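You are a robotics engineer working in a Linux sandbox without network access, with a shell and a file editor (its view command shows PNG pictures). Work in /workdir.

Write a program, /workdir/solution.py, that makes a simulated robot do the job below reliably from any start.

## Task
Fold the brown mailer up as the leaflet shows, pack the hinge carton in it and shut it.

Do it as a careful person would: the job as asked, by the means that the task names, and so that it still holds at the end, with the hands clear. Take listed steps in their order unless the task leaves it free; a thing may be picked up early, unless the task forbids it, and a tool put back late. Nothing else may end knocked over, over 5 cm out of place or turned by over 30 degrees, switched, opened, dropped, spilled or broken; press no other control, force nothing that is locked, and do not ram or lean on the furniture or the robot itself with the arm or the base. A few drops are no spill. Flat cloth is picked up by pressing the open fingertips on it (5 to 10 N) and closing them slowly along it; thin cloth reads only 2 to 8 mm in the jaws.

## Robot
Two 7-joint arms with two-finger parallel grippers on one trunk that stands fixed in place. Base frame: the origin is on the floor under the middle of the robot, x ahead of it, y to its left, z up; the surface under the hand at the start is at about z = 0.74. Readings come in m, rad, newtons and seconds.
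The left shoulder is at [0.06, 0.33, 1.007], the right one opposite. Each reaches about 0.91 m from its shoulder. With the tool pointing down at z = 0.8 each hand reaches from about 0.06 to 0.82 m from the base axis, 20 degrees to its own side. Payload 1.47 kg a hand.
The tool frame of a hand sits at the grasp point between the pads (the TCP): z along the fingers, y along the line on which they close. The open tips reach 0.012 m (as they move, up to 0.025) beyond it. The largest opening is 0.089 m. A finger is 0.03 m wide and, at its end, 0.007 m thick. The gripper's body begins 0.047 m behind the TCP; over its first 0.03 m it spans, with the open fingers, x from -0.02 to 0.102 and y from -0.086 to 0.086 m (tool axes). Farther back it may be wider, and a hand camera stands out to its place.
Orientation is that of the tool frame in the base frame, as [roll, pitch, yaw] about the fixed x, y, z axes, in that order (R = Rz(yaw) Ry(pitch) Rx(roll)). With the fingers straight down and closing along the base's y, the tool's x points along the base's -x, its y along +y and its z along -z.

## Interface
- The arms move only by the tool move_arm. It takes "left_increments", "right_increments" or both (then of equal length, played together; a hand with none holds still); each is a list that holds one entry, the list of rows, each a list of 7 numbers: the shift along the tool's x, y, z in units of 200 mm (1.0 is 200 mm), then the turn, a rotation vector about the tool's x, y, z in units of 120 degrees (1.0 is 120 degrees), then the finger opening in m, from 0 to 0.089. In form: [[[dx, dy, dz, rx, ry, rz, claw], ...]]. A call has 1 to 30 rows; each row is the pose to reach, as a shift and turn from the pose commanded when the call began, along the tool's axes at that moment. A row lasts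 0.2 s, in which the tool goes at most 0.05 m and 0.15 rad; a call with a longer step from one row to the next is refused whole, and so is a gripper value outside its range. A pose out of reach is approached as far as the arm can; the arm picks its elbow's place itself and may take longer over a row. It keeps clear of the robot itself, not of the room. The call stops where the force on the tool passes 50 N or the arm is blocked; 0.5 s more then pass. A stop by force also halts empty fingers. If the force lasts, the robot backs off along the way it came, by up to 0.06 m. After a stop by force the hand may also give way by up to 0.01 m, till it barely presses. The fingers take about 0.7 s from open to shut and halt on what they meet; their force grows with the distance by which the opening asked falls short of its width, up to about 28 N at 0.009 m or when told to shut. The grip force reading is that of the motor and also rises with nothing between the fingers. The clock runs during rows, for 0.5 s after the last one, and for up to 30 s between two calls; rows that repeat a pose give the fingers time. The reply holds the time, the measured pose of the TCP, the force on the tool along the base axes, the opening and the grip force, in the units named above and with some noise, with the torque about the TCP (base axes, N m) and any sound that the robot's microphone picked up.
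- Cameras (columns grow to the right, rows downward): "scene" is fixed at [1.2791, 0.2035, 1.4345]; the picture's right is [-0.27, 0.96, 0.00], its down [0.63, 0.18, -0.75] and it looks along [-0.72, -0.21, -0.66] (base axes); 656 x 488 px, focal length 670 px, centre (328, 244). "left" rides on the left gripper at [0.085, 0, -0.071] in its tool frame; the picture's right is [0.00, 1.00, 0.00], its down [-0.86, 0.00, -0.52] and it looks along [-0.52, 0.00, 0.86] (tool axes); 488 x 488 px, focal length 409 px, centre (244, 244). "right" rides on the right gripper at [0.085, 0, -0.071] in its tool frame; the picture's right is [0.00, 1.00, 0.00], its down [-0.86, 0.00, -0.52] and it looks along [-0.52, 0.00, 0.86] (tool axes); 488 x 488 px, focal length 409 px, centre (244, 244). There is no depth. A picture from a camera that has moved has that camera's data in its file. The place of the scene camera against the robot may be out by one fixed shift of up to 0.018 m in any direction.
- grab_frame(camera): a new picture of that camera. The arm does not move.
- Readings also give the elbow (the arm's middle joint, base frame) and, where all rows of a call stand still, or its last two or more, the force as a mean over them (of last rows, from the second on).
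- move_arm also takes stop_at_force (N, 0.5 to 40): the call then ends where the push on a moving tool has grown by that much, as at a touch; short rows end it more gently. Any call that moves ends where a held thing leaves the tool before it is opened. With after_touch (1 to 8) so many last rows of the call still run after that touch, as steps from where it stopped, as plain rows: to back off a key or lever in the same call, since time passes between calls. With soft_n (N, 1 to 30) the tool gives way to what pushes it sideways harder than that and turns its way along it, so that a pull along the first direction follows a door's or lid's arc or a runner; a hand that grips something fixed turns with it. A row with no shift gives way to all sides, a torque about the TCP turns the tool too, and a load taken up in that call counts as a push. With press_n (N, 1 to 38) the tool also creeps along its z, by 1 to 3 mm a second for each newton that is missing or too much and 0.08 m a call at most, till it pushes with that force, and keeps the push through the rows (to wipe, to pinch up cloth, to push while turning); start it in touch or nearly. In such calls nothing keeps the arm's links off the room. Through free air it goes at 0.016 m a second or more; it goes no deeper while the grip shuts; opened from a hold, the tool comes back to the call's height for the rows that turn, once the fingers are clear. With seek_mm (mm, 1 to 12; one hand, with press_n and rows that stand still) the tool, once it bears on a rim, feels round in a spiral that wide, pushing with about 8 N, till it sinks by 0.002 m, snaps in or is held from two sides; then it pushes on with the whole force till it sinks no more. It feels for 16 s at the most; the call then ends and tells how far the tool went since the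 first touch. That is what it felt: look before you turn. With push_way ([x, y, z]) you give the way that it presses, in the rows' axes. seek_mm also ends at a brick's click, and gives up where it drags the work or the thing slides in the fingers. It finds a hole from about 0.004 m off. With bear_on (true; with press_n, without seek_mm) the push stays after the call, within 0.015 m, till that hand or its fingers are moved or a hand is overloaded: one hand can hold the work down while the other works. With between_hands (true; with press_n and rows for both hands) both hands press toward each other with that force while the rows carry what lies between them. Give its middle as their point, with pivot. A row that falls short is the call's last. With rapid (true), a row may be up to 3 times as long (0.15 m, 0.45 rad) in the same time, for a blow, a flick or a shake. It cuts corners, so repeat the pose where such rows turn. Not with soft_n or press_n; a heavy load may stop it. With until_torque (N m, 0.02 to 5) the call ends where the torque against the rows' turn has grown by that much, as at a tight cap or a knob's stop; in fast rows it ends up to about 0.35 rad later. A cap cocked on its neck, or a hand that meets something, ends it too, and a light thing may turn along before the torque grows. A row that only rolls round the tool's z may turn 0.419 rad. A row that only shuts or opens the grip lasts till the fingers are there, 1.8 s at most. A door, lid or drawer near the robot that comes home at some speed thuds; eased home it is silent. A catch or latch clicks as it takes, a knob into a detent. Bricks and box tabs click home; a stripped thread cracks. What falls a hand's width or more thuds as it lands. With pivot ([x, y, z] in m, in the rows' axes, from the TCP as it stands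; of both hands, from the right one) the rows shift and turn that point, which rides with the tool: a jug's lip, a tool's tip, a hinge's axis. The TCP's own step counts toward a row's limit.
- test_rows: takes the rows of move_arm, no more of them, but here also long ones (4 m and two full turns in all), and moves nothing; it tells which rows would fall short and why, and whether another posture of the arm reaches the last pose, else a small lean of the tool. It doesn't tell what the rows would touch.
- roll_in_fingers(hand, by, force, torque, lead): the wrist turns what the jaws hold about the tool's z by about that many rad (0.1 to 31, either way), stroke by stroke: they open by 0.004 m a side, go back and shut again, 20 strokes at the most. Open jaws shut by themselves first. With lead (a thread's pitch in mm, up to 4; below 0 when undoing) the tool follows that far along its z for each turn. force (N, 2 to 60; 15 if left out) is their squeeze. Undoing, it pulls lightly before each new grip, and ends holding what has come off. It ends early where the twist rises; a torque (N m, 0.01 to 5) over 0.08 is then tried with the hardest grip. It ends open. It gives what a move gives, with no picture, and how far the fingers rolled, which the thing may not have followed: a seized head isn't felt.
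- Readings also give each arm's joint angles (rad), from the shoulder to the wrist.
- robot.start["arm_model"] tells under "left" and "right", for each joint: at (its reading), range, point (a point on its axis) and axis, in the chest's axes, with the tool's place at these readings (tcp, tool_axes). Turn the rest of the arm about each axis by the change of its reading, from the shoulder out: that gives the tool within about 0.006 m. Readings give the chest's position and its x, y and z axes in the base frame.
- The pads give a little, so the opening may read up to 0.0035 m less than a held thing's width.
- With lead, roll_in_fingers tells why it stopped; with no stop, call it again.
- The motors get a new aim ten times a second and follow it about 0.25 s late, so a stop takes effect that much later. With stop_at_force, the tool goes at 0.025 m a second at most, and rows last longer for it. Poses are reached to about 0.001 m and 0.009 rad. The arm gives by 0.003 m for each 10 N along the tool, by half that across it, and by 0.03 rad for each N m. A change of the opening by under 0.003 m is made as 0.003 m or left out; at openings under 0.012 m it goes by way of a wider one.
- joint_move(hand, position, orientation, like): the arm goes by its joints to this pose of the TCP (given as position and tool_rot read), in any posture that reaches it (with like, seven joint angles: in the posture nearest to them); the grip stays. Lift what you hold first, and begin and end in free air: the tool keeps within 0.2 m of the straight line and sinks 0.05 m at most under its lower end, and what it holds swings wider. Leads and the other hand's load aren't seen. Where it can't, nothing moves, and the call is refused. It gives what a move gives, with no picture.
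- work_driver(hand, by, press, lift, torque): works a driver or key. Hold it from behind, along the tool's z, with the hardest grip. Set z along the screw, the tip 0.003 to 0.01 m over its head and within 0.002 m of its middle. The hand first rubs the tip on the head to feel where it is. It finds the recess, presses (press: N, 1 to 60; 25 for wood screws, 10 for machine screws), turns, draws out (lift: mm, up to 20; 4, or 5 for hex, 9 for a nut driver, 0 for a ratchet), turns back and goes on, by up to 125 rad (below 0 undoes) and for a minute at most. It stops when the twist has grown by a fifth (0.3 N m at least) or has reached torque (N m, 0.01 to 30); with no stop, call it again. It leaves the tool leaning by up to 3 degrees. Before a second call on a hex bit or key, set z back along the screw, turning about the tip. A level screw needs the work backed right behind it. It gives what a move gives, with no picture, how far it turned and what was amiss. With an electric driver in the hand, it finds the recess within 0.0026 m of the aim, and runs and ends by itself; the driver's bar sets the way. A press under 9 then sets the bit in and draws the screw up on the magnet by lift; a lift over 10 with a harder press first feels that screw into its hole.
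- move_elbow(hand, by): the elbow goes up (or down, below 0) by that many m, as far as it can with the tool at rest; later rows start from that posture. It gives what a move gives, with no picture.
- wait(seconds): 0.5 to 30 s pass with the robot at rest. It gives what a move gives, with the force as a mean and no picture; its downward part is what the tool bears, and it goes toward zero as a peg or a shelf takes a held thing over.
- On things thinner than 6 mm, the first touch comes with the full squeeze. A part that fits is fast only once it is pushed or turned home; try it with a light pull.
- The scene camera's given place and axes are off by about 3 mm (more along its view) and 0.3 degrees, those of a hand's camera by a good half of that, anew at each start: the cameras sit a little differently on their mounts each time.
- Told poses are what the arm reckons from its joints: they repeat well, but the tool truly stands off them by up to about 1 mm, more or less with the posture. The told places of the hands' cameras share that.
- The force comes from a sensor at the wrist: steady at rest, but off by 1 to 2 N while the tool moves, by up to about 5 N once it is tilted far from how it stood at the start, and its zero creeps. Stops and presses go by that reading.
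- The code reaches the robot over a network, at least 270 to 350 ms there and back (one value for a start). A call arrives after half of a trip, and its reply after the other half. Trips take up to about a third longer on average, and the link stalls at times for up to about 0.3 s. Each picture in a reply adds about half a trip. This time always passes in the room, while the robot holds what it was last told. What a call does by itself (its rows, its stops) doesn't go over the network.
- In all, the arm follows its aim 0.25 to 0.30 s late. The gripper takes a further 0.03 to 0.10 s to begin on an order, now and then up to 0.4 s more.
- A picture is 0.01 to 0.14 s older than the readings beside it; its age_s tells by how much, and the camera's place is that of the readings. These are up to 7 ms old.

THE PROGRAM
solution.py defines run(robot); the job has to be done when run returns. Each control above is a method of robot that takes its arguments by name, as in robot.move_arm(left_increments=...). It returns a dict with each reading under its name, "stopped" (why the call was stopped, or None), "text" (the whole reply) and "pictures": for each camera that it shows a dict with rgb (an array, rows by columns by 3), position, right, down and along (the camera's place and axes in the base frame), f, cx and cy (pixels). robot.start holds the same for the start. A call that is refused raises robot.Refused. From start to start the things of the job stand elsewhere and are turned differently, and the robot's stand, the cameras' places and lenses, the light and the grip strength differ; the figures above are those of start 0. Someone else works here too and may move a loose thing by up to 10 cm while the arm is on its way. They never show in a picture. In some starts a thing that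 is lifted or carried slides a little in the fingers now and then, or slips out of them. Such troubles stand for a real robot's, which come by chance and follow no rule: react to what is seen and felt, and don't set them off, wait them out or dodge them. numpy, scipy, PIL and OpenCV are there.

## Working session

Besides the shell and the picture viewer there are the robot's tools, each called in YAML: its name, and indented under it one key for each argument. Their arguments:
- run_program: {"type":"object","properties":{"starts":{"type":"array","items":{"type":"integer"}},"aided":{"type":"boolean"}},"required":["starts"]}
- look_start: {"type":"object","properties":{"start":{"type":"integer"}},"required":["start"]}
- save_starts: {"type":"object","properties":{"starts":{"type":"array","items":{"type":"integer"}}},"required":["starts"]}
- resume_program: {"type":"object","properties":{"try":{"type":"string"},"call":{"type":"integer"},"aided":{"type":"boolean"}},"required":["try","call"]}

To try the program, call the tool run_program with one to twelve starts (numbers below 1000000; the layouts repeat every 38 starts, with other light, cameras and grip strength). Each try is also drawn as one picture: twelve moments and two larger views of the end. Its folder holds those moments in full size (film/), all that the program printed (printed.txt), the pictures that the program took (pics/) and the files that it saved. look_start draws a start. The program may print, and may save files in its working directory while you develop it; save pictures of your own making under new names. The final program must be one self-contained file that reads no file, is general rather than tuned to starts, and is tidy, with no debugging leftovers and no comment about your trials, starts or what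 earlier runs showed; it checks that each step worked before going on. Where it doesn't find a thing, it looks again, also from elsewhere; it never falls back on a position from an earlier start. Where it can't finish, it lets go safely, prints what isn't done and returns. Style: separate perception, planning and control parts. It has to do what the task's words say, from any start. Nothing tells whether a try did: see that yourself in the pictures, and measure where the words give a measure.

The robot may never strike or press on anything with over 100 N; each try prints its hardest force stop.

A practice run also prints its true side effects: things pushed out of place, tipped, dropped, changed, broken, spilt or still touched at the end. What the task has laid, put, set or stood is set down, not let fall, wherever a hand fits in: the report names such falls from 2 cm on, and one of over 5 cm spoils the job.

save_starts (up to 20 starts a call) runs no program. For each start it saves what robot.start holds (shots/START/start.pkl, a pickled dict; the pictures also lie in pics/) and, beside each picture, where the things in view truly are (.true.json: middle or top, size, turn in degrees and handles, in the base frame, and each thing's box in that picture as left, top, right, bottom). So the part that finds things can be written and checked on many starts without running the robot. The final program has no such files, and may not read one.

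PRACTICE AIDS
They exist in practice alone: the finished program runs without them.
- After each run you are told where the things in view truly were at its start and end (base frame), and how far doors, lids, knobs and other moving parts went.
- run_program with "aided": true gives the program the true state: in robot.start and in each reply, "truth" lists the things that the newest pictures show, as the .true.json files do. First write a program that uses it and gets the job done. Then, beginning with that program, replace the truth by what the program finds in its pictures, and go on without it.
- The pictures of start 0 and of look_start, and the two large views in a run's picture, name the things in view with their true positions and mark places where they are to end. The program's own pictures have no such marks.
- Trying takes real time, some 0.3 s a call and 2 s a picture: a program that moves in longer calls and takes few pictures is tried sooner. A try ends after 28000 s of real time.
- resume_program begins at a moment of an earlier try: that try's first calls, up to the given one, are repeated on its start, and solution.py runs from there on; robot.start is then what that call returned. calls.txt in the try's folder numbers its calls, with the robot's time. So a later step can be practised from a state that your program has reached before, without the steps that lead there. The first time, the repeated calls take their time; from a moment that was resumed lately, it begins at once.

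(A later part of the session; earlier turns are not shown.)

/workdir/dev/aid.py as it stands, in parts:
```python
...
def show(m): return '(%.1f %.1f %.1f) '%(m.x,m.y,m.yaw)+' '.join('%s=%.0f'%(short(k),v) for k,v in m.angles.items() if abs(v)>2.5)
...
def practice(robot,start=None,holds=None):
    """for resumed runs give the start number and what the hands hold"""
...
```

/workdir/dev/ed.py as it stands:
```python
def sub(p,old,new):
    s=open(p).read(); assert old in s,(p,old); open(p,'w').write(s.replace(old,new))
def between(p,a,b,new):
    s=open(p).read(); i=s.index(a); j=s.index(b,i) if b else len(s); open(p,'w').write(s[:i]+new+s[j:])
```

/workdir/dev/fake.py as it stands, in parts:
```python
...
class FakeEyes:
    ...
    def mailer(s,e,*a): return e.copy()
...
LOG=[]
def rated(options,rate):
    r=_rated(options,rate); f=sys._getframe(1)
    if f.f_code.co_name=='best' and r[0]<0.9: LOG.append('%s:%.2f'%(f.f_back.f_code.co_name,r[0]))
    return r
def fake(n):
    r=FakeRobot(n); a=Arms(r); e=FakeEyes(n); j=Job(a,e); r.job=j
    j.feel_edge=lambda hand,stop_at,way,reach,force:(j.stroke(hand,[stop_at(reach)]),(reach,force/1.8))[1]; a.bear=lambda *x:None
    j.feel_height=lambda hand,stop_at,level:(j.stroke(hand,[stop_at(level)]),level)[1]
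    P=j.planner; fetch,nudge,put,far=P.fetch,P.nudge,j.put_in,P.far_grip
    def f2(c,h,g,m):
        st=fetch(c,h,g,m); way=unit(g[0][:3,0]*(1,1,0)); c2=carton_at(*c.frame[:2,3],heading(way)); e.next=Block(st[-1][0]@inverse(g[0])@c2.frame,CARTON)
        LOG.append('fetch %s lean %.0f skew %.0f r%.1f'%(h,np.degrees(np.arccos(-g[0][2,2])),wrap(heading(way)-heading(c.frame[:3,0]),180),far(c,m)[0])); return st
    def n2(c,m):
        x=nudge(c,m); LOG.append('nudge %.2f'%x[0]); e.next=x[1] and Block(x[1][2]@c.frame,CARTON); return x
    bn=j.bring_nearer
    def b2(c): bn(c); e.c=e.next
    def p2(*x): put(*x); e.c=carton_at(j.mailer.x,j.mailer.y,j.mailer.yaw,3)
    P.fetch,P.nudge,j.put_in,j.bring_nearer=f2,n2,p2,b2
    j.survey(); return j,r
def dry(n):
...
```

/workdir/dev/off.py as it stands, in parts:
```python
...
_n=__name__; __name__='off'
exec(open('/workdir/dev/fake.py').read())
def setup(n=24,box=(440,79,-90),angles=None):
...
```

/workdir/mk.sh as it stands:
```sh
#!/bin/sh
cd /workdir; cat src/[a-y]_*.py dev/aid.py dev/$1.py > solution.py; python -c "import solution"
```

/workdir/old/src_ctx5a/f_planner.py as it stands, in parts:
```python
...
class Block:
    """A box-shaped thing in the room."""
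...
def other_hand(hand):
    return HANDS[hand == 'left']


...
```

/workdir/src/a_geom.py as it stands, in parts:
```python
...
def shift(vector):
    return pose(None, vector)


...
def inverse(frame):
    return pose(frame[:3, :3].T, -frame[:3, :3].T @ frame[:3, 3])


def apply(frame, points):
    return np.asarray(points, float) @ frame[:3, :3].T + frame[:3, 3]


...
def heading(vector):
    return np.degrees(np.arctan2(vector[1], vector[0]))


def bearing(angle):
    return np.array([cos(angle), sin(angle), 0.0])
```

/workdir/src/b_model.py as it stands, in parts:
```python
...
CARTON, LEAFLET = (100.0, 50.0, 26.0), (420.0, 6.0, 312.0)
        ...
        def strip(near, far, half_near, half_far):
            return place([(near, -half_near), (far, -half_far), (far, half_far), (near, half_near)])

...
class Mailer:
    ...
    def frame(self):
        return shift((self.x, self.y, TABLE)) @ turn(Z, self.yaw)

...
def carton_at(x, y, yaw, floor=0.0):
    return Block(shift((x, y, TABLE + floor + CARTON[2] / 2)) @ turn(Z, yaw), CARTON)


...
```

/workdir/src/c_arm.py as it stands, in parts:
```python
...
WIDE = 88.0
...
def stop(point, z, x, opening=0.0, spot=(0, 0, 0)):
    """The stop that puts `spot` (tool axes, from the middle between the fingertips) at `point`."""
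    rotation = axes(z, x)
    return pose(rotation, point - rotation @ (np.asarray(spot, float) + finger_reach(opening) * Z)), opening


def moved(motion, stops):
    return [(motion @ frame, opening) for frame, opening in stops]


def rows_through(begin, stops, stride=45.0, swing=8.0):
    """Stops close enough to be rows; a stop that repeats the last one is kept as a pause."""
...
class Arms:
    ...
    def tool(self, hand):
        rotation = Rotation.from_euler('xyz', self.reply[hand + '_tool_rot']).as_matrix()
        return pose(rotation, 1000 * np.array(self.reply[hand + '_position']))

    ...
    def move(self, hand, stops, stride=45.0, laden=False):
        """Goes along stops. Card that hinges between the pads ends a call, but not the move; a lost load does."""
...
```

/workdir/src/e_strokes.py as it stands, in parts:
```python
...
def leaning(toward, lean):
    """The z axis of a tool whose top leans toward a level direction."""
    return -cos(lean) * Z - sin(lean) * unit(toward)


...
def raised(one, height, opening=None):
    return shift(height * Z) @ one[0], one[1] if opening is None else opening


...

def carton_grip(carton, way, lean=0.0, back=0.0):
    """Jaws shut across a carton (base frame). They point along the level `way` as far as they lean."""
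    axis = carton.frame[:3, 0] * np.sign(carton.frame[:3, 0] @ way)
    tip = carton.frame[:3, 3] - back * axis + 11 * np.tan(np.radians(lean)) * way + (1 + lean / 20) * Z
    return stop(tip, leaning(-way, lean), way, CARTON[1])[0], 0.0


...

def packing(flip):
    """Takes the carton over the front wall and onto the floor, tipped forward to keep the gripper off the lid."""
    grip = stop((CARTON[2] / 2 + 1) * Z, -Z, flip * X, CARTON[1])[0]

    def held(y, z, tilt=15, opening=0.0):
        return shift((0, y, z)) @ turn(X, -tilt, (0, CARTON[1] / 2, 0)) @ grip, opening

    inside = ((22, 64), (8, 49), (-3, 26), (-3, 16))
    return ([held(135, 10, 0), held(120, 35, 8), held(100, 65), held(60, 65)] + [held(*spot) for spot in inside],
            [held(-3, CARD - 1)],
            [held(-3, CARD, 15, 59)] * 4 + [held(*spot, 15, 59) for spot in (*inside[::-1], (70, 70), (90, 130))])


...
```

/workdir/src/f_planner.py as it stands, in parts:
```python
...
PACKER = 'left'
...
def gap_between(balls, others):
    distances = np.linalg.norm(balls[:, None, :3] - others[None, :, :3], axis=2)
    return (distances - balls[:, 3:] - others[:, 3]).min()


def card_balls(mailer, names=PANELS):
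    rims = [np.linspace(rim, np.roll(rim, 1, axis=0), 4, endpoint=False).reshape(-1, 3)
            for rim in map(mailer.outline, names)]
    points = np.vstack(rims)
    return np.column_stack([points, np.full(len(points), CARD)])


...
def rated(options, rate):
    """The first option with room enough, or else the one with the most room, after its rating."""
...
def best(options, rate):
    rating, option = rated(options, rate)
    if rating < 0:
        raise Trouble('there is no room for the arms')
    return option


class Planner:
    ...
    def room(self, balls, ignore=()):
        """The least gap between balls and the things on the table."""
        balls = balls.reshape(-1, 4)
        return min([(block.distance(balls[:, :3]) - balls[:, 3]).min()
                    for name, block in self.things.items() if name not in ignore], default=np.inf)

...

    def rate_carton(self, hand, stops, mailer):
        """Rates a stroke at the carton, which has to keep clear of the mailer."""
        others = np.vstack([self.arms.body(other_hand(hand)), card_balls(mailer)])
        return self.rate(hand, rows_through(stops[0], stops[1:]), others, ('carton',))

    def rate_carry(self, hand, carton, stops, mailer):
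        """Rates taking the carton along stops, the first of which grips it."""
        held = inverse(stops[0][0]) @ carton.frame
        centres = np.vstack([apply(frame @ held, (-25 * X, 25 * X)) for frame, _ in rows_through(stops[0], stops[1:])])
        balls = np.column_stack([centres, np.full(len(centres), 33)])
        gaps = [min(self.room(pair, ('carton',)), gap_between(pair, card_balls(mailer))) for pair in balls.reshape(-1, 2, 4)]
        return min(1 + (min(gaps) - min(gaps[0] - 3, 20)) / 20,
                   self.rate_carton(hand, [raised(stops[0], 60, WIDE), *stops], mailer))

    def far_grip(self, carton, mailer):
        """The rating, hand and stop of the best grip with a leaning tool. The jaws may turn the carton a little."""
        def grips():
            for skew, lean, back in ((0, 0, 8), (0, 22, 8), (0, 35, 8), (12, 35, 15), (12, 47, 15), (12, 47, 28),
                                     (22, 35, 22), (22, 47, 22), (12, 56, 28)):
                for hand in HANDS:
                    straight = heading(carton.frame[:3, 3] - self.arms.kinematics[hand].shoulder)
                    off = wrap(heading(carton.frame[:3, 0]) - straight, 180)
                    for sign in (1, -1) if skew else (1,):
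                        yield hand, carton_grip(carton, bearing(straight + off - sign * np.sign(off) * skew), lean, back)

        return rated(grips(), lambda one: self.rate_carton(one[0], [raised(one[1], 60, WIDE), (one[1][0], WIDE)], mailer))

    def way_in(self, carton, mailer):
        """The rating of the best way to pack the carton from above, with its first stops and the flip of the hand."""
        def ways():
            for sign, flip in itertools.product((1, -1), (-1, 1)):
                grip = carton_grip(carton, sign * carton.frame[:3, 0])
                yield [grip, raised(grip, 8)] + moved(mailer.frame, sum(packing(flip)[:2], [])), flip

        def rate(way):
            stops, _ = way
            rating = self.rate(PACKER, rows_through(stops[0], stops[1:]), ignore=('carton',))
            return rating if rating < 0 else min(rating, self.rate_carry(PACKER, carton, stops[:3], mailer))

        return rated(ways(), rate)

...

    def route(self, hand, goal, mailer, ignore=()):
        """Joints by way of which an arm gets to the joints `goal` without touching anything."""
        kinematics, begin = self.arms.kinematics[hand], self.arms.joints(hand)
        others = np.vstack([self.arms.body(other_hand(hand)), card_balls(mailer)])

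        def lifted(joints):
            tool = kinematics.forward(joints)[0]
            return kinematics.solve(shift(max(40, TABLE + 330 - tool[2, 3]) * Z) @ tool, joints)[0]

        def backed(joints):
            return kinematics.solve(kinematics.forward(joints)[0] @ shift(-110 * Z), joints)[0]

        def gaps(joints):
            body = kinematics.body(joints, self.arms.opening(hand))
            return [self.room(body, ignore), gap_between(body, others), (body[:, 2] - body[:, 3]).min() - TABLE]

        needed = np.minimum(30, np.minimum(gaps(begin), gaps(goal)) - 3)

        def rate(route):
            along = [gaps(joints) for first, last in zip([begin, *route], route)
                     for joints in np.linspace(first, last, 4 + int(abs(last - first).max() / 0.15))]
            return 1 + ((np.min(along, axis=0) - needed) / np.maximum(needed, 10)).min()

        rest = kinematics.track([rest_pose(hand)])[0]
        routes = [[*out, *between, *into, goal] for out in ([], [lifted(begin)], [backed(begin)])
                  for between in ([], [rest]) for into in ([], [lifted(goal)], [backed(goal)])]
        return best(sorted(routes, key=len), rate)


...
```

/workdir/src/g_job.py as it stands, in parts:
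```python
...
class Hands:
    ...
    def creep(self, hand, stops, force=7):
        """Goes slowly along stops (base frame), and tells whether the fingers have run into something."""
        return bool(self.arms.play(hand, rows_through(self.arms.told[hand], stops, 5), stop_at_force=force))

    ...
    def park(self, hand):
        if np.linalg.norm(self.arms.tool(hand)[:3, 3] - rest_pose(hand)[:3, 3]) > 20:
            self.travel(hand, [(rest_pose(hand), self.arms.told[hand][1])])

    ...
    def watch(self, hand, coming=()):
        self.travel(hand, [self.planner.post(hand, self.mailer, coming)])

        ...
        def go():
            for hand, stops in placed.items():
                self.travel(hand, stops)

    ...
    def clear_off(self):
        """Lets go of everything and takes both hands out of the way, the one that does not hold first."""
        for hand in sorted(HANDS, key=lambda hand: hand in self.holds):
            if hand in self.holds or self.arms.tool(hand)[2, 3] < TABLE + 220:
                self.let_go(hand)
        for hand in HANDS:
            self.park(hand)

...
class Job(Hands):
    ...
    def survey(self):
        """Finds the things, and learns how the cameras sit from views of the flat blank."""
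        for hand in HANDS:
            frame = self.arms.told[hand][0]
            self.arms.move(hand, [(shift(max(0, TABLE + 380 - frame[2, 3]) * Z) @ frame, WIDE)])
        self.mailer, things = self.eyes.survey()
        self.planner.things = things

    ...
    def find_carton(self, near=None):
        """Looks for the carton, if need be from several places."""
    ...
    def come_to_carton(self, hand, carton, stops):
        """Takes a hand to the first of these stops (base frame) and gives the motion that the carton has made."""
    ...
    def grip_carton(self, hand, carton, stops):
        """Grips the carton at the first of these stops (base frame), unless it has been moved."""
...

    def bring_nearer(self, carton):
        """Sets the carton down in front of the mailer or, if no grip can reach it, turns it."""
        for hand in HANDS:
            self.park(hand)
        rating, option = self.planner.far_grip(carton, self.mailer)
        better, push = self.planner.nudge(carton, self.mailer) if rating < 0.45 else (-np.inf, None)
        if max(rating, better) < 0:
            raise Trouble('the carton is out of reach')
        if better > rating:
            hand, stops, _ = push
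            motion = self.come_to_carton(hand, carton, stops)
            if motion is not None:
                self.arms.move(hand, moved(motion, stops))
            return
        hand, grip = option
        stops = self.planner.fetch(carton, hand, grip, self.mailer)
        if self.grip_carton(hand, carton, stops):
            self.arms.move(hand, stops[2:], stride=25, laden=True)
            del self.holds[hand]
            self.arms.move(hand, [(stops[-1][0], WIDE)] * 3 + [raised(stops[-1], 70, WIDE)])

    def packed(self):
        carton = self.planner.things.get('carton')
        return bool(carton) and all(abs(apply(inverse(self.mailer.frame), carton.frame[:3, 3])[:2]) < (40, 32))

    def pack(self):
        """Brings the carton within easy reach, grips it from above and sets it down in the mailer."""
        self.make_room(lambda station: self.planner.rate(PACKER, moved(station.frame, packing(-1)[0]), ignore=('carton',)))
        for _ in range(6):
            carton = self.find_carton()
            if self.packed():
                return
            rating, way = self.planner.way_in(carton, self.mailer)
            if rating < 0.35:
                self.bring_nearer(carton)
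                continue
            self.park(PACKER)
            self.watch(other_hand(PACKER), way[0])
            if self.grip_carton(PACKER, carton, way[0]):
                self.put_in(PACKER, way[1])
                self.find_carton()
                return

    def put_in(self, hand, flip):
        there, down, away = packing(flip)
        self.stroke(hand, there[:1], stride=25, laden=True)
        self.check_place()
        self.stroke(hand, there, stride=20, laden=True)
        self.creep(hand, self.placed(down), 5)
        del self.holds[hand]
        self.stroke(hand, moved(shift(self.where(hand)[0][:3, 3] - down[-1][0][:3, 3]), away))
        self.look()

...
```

```bash
cd /workdir && cp -r src old/src_ctx6 && python - <<'EOF'
import sys; sys.path.insert(0,'dev')
from ed import *
between('src/e_strokes.py','def carton_grip(','def packing(','''def carton_grip(carton, sign):
    """Jaws shut across a carton from above (base frame)."""
    return stop(carton.frame[:3, 3] + Z, -Z, sign * carton.frame[:3, 0], CARTON[1])[0], 0.0


def carton_touch(carton, place, facing, lean):
    """Shut fingers that point along the level `facing`, with a corner on the top of a carton (base frame)."""
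    return stop(apply(carton.frame, (place, 0, CARTON[2] / 2)), leaning(-facing, lean), facing, 0.0, (-15, 0, 0))


''')
between('src/f_planner.py','    def rate_carton(','    def route(','''    def rate_carton(self, hand, stops, mailer):
        """Rates a stroke at the carton, which has to keep clear of the mailer."""
        return self.rate(hand, rows_through(stops[0], stops[1:]), card_balls(mailer), ('carton',))

    def rate_carry(self, hand, carton, stops, mailer):
        """Rates taking the carton along stops."""
        held = inverse(stops[0][0]) @ carton.frame
        centres = np.vstack([apply(frame @ held, (-25 * X, 25 * X)) for frame, _ in rows_through(stops[0], stops, 15)])
        balls = np.column_stack([centres, np.full(len(centres), 33)])
        gaps = [min(self.room(pair, ('carton',)), gap_between(pair, card_balls(mailer))) for pair in balls.reshape(-1, 2, 4)]
        rating = 1 + (min(gaps) - min(gaps[0] - 2, 25)) / 20
        return rating if rating < 0 else min(rating, self.rate_carton(hand, [raised(stops[0], 50), *stops], mailer))

    def way_in(self, carton, mailer):
        """The rating of the best way to pack the carton from above, with its first stops and the flip of the hand."""
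        def ways():
            for sign, flip in itertools.product((1, -1), (-1, 1)):
                grip = carton_grip(carton, sign)
                yield [grip, raised(grip, 8)] + moved(mailer.frame, sum(packing(flip)[:2], [])), flip

        def rate(way):
            stops, _ = way
            rating = self.rate(PACKER, rows_through(stops[0], stops[1:]), ignore=('carton',))
            if rating >= 0:
                rating = min(rating, self.rate_carton(PACKER, [raised(stops[0], up, WIDE) for up in (70, 0)], mailer))
            return rating if rating < 0 else min(rating, self.rate_carry(PACKER, carton, stops[:3], mailer))

        return rated(ways(), rate)

    def drag(self, carton, mailer):
        """The hand and the two stops with which a fingertip draws the carton toward the front of the mailer."""
        centre = carton.frame[:3, 3]
        way = (apply(mailer.frame, 175 * Y) - centre) * (1, 1, 0)
        ahead = 25 * np.sign(carton.frame[:3, 0] @ way)

        def drags():
            for longest, (lean, place), veer in itertools.product((130, 55), ((30, 0), (45, 0), (50, ahead), (60, ahead)), (0, -25, -50, 30)):
                step = min(longest, np.linalg.norm(way)) * bearing(heading(way) + veer)
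                for hand, aside in (('left', 0), ('right', -15), ('right', -28)):
                    facing = bearing(heading(centre - self.arms.kinematics[hand].shoulder) + aside)
                    touch = carton_touch(carton, place, facing, lean)
                    yield hand, [touch, *moved(shift(step), [touch])]

        return best(drags(), lambda one: self.rate_carry(one[0], carton, one[1], mailer))

''')
between('src/g_job.py','    def bring_nearer(','    def packed(','''    def drag_carton(self, carton):
        """Draws the carton nearer with a fingertip on its top."""
        hand, stops = self.planner.drag(carton, self.mailer)
        self.park(other_hand(hand))
        motion = self.come_to_carton(hand, carton, [raised(stops[0], 50), *stops])
        if motion is None:
            return
        touch, end = moved(motion, stops)
        self.arms.move(hand, [raised(touch, 50), raised(touch, 25), raised(touch, 12)])
        if self.creep(hand, [raised(touch, -7)], 3):
            depth = self.arms.tool(hand)[2, 3] - touch[0][2, 3] - 4
            self.arms.move(hand, [raised(touch, depth), raised(end, depth)], stride=9)
        self.arms.move(hand, [raised(self.arms.told[hand], up) for up in (15, 50)])
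        self.park(hand)

''')
between('src/g_job.py','        for _ in range(6):\n            carton = self.find_carton()','    def put_in(','''        for _ in range(9):
            carton = self.find_carton()
            if self.packed():
                return
            rating, way = self.planner.way_in(carton, self.mailer)
            if rating < 0.6:
                self.drag_carton(carton)
                continue
            self.park(PACKER)
            self.watch(other_hand(PACKER), way[0])
            if self.grip_carton(PACKER, carton, way[0]):
                self.put_in(PACKER, way[1])
                self.find_carton()
                return

''')
between('dev/fake.py','    P=j.planner; fetch','    j.survey(); return j,r','''    P=j.planner; drag,put,dc=P.drag,j.put_in,j.drag_carton
    def d2(c,m):
        h,st=drag(c,m); d=st[1][0][:3,3]-st[0][0][:3,3]; e.next=Block(shift(0.9*d)@c.frame,CARTON)
        LOG.append('drag %s lean %.0f %s'%(h[0],np.degrees(np.arccos(-st[0][0][2,2])),d[:2].round())); return h,st
    def b2(c): dc(c); e.c=e.next
    def p2(*x): put(*x); e.c=carton_at(j.mailer.x,j.mailer.y,j.mailer.yaw,3)
    P.drag,j.put_in,j.drag_carton=d2,p2,b2
''')
sub('dev/fake.py',"if f.f_code.co_name=='best' and r[0]<0.9:","if f.f_code.co_name=='best' and r[0]<0.65:")
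EOF
(OMP_NUM_THREADS=1 python dev/fake.py $(seq 0 2 37) > /tmp/a.txt 2>&1 &  OMP_NUM_THREADS=1 python dev/fake.py $(seq 1 2 37) > /tmp/b.txt 2>&1; wait); cat /tmp/a.txt /tmp/b.txt | sort -n
```

```text
0 t=512 jumps 65 cpu 10 0(587, 49, -4) 1(480, 81, -90) 3(480, 81, -105) 16['drag r lean 45 [-105.   77.]', 'drag r lean 30 [-105.   77.]', 'drag r lean 30 [-54.  40.]']
1 t=498 jumps 61 cpu 10 0(656, 236, -24) 1(480, 231, -90) 2(480, 231, -60) 3(480, 231, -90) 16['drag l lean 30 [-80. 103.]']
2 t=500 jumps 60 cpu 9 0(612, 33, -6) 1(480, 31, -90) 3(440, 31, -90) 16['drag r lean 45 [-113.   64.]', 'drag l lean 30 [-113.   64.]']
3 t=499 jumps 60 cpu 8 0(590, -43, -10) 1(480, -11, -90) 3(480, 9, -90) 16['drag r lean 30 [-62. 114.]', 'drag l lean 30 [-51.  94.]']
4 t=492 jumps 60 cpu 8 0(533, 128, -2) 1(480, 152, -75) 3(480, 152, -90) 16['drag l lean 30 [-118.   54.]']
5 t=498 jumps 62 cpu 9 0(514, 163, -28) 1(480, 188, -90) 2(480, 188, -75) 3(480, 188, -105) 16['drag r lean 30 [-91.  92.]']
6 t=494 jumps 58 cpu 7 0(549, 71, 28) 1(480, 88, -90) 16['drag r lean 30 [-80. 102.]', 'drag r lean 30 [-80. 102.]']
7 t=491 jumps 60 cpu 8 0(588, 42, -18) 1(480, 81, -90) 3(480, 81, -105) 16['drag r lean 45 [-126.   33.]']
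8 t=508 jumps 65 cpu 9 0(583, 188, 5) 1(480, 181, -75) 3(480, 181, -105) 16['drag r lean 45 [-100.   83.]', 'drag r lean 30 [-85.  71.]']
9 t=492 jumps 58 cpu 8 0(571, 79, 32) 1(480, 87, -90) 16['drag r lean 30 [-89.  95.]', 'drag r lean 30 [-87.  93.]']
10 t=502 jumps 62 cpu 8 0(590, 70, -34) 1(480, 81, -90) 3(480, 81, -105) 16['drag r lean 30 [-102.   81.]', 'drag r lean 30 [-51.  41.]']
11 t=513 jumps 64 cpu 13 0(536, 232, 28) 1(520, 231, -90) 2(480, 231, -60) 3(480, 231, -105) 16['drag l lean 45 [-69. 110.]', 'drag l lean 30 [ -74. -107.]']
12 t=514 jumps 65 cpu 10 0(622, 167, -7) 1(480, 231, -105) 2(480, 231, -60) 3(480, 231, -90) 16['drag r lean 30 [-66. 112.]', 'drag l lean 30 [-66. 112.]']
13 t=501 jumps 62 cpu 9 0(517, 46, -20) 1(480, 81, -90) 3(480, 81, -105) 16['drag r lean 45 [-123.   43.]', 'drag r lean 30 [-94.  33.]']
14 t=502 jumps 62 cpu 9 0(636, 238, -16) 1(480, 231, -105) 2(480, 231, -60) 3(480, 231, -90) 16['drag l lean 30 [-81. 102.]']
15 t=492 jumps 60 cpu 8 0(444, 98, -31) 1(480, 131, -75) 3(480, 131, -105) 16['drag l lean 30 [-108.   72.]']
16 t=503 jumps 63 cpu 8 0(543, 54, 4) 1(480, 81, -90) 3(480, 81, -105) 16['drag r lean 45 [-110.   69.]', 'drag r lean 30 [-101.   63.]']
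17 t=503 jumps 62 cpu 8 0(563, 32, 32) 1(480, 81, -90) 3(480, 81, -105) 16['drag r lean 45 [-122.   46.]', 'drag r lean 30 [-69.  26.]']
18 t=494 jumps 61 cpu 8 0(503, 88, -24) 1(480, 131, -90) 3(480, 131, -105) 16['drag r lean 45 [-123.   43.]']
19 t=494 jumps 60 cpu 8 0(518, 156, 0) 1(480, 181, -75) 3(480, 181, -105) 16['drag l lean 30 [-83. 100.]']
20 t=503 jumps 62 cpu 8 0(567, 58, 5) 1(480, 81, -90) 3(480, 81, -105) 16['drag r lean 30 [-108.   72.]', 'drag r lean 30 [-58.  39.]']
21 t=496 jumps 61 cpu 8 0(525, 146, -4) 1(480, 181, -75) 3(480, 181, -105) 16['drag r lean 30 [-102.   81.]']
22 t=504 jumps 62 cpu 8 0(590, 59, -32) 1(480, 82, -105) 2(480, 82, -90) 3(480, 82, -105) 16['drag r lean 30 [-102.   80.]', 'drag r lean 30 [-74.  58.]']
23 t=503 jumps 62 cpu 8 0(557, 88, 4) 1(480, 81, -90) 3(480, 81, -105) 16['drag r lean 30 [-119.   52.]', 'drag r lean 30 [-61.  26.]']
24 t=503 jumps 62 cpu 8 0(566, 59, 1) 1(480, 81, -90) 3(480, 81, -105) 16['drag r lean 45 [-127.   28.]', 'drag r lean 30 [-53.  12.]']
25 t=508 jumps 63 cpu 11 0(651, 168, -33) 1(480, 184, -105) 2(480, 184, -75) 3(480, 184, -105) 16['drag l lean 50 [-83. 100.]', 'drag l lean 30 [-73. 107.]']
26 t=502 jumps 62 cpu 8 0(566, 87, -12) 1(480, 83, -90) 3(480, 83, -105) 16['drag r lean 45 [-120.   51.]', 'drag r lean 30 [-61.  26.]']
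27 t=505 jumps 63 cpu 9 0(544, 103, -9) 1(480, 133, -75) 3(480, 133, -105) 16['drag r lean 45 [-110.   69.]', 'drag r lean 30 [-84.  52.]']
28 t=500 jumps 60 cpu 8 0(496, 2, -7) 1(480, 31, -90) 3(480, 51, -90) 16['drag r lean 30 [-76. 106.]', 'drag r lean 30 [-51.  71.]']
29 t=510 jumps 65 cpu 9 0(611, 126, 1) 1(480, 131, -75) 3(480, 131, -105) 16['drag r lean 30 [-91.  93.]', 'drag r lean 30 [-91.  93.]']
30 t=490 jumps 60 cpu 8 0(613, 53, -17) 1(480, 81, -90) 3(480, 81, -105) 16['drag l lean 30 [-80. 102.]']
31 t=514 jumps 65 cpu 16 0(615, 117, -9) 1(480, 138, -105) 2(480, 138, -90) 16['drag r lean 60 [-16.  53.]', 'drag r lean 60 [-93.  91.]', 'drag l lean 30 [-93.  91.]']
32 t=519 jumps 67 cpu 13 0(635, 216, -8) 1(480, 231, -105) 2(480, 231, -60) 3(480, 231, -90) 16['drag r lean 50 [-94.  90.]', 'drag l lean 30 [-94.  90.]']
33 t=495 jumps 60 cpu 8 0(516, -19, -54) 1(480, 31, -90) 3(480, 51, -90) 16['drag r lean 30 [-35. 125.]', 'drag r lean 30 [-30. 107.]']
34 t=503 jumps 63 cpu 11 0(614, 223, 4) 1(480, 231, -60) 3(480, 231, -90) 16['drag l lean 45 [-91.  93.]', 'drag l lean 30 [-43. 123.]']
35 t=502 jumps 62 cpu 9 0(592, 82, 7) 1(480, 81, -90) 3(480, 81, -105) 16['drag r lean 45 [-122.   44.]', 'drag r lean 30 [-99.  35.]']
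36 t=496 jumps 60 cpu 8 0(581, 5, -5) 1(480, 38, -90) 3(480, 58, -90) 16['drag r lean 30 [-52. 119.]', 'drag r lean 30 [-44. 102.]']
37 t=498 jumps 60 cpu 8 0(580, -28, -31) 1(480, -14, -90) 3(480, 6, -90) 16['drag r lean 30 [-105.   76.]', 'drag r lean 30 [-85.  61.]']
```

```bash
cd /workdir && cat > dev/e18.py <<'EOF'
def run(robot):
    import contextlib
    with open('log.txt','w',buffering=1) as f, contextlib.redirect_stdout(f):
        j=practice(robot); j.arms.loud=True
        try: go(j); end='DONE '+show(j.mailer)
        except Trouble as e: end='GAVE UP %s'%e
        j.clear_off()
    print(end,[l.strip()[:110] for l in open('log.txt') if l.startswith('Trouble')])
EOF
./mk.sh e18
```

```text
(no output)
```

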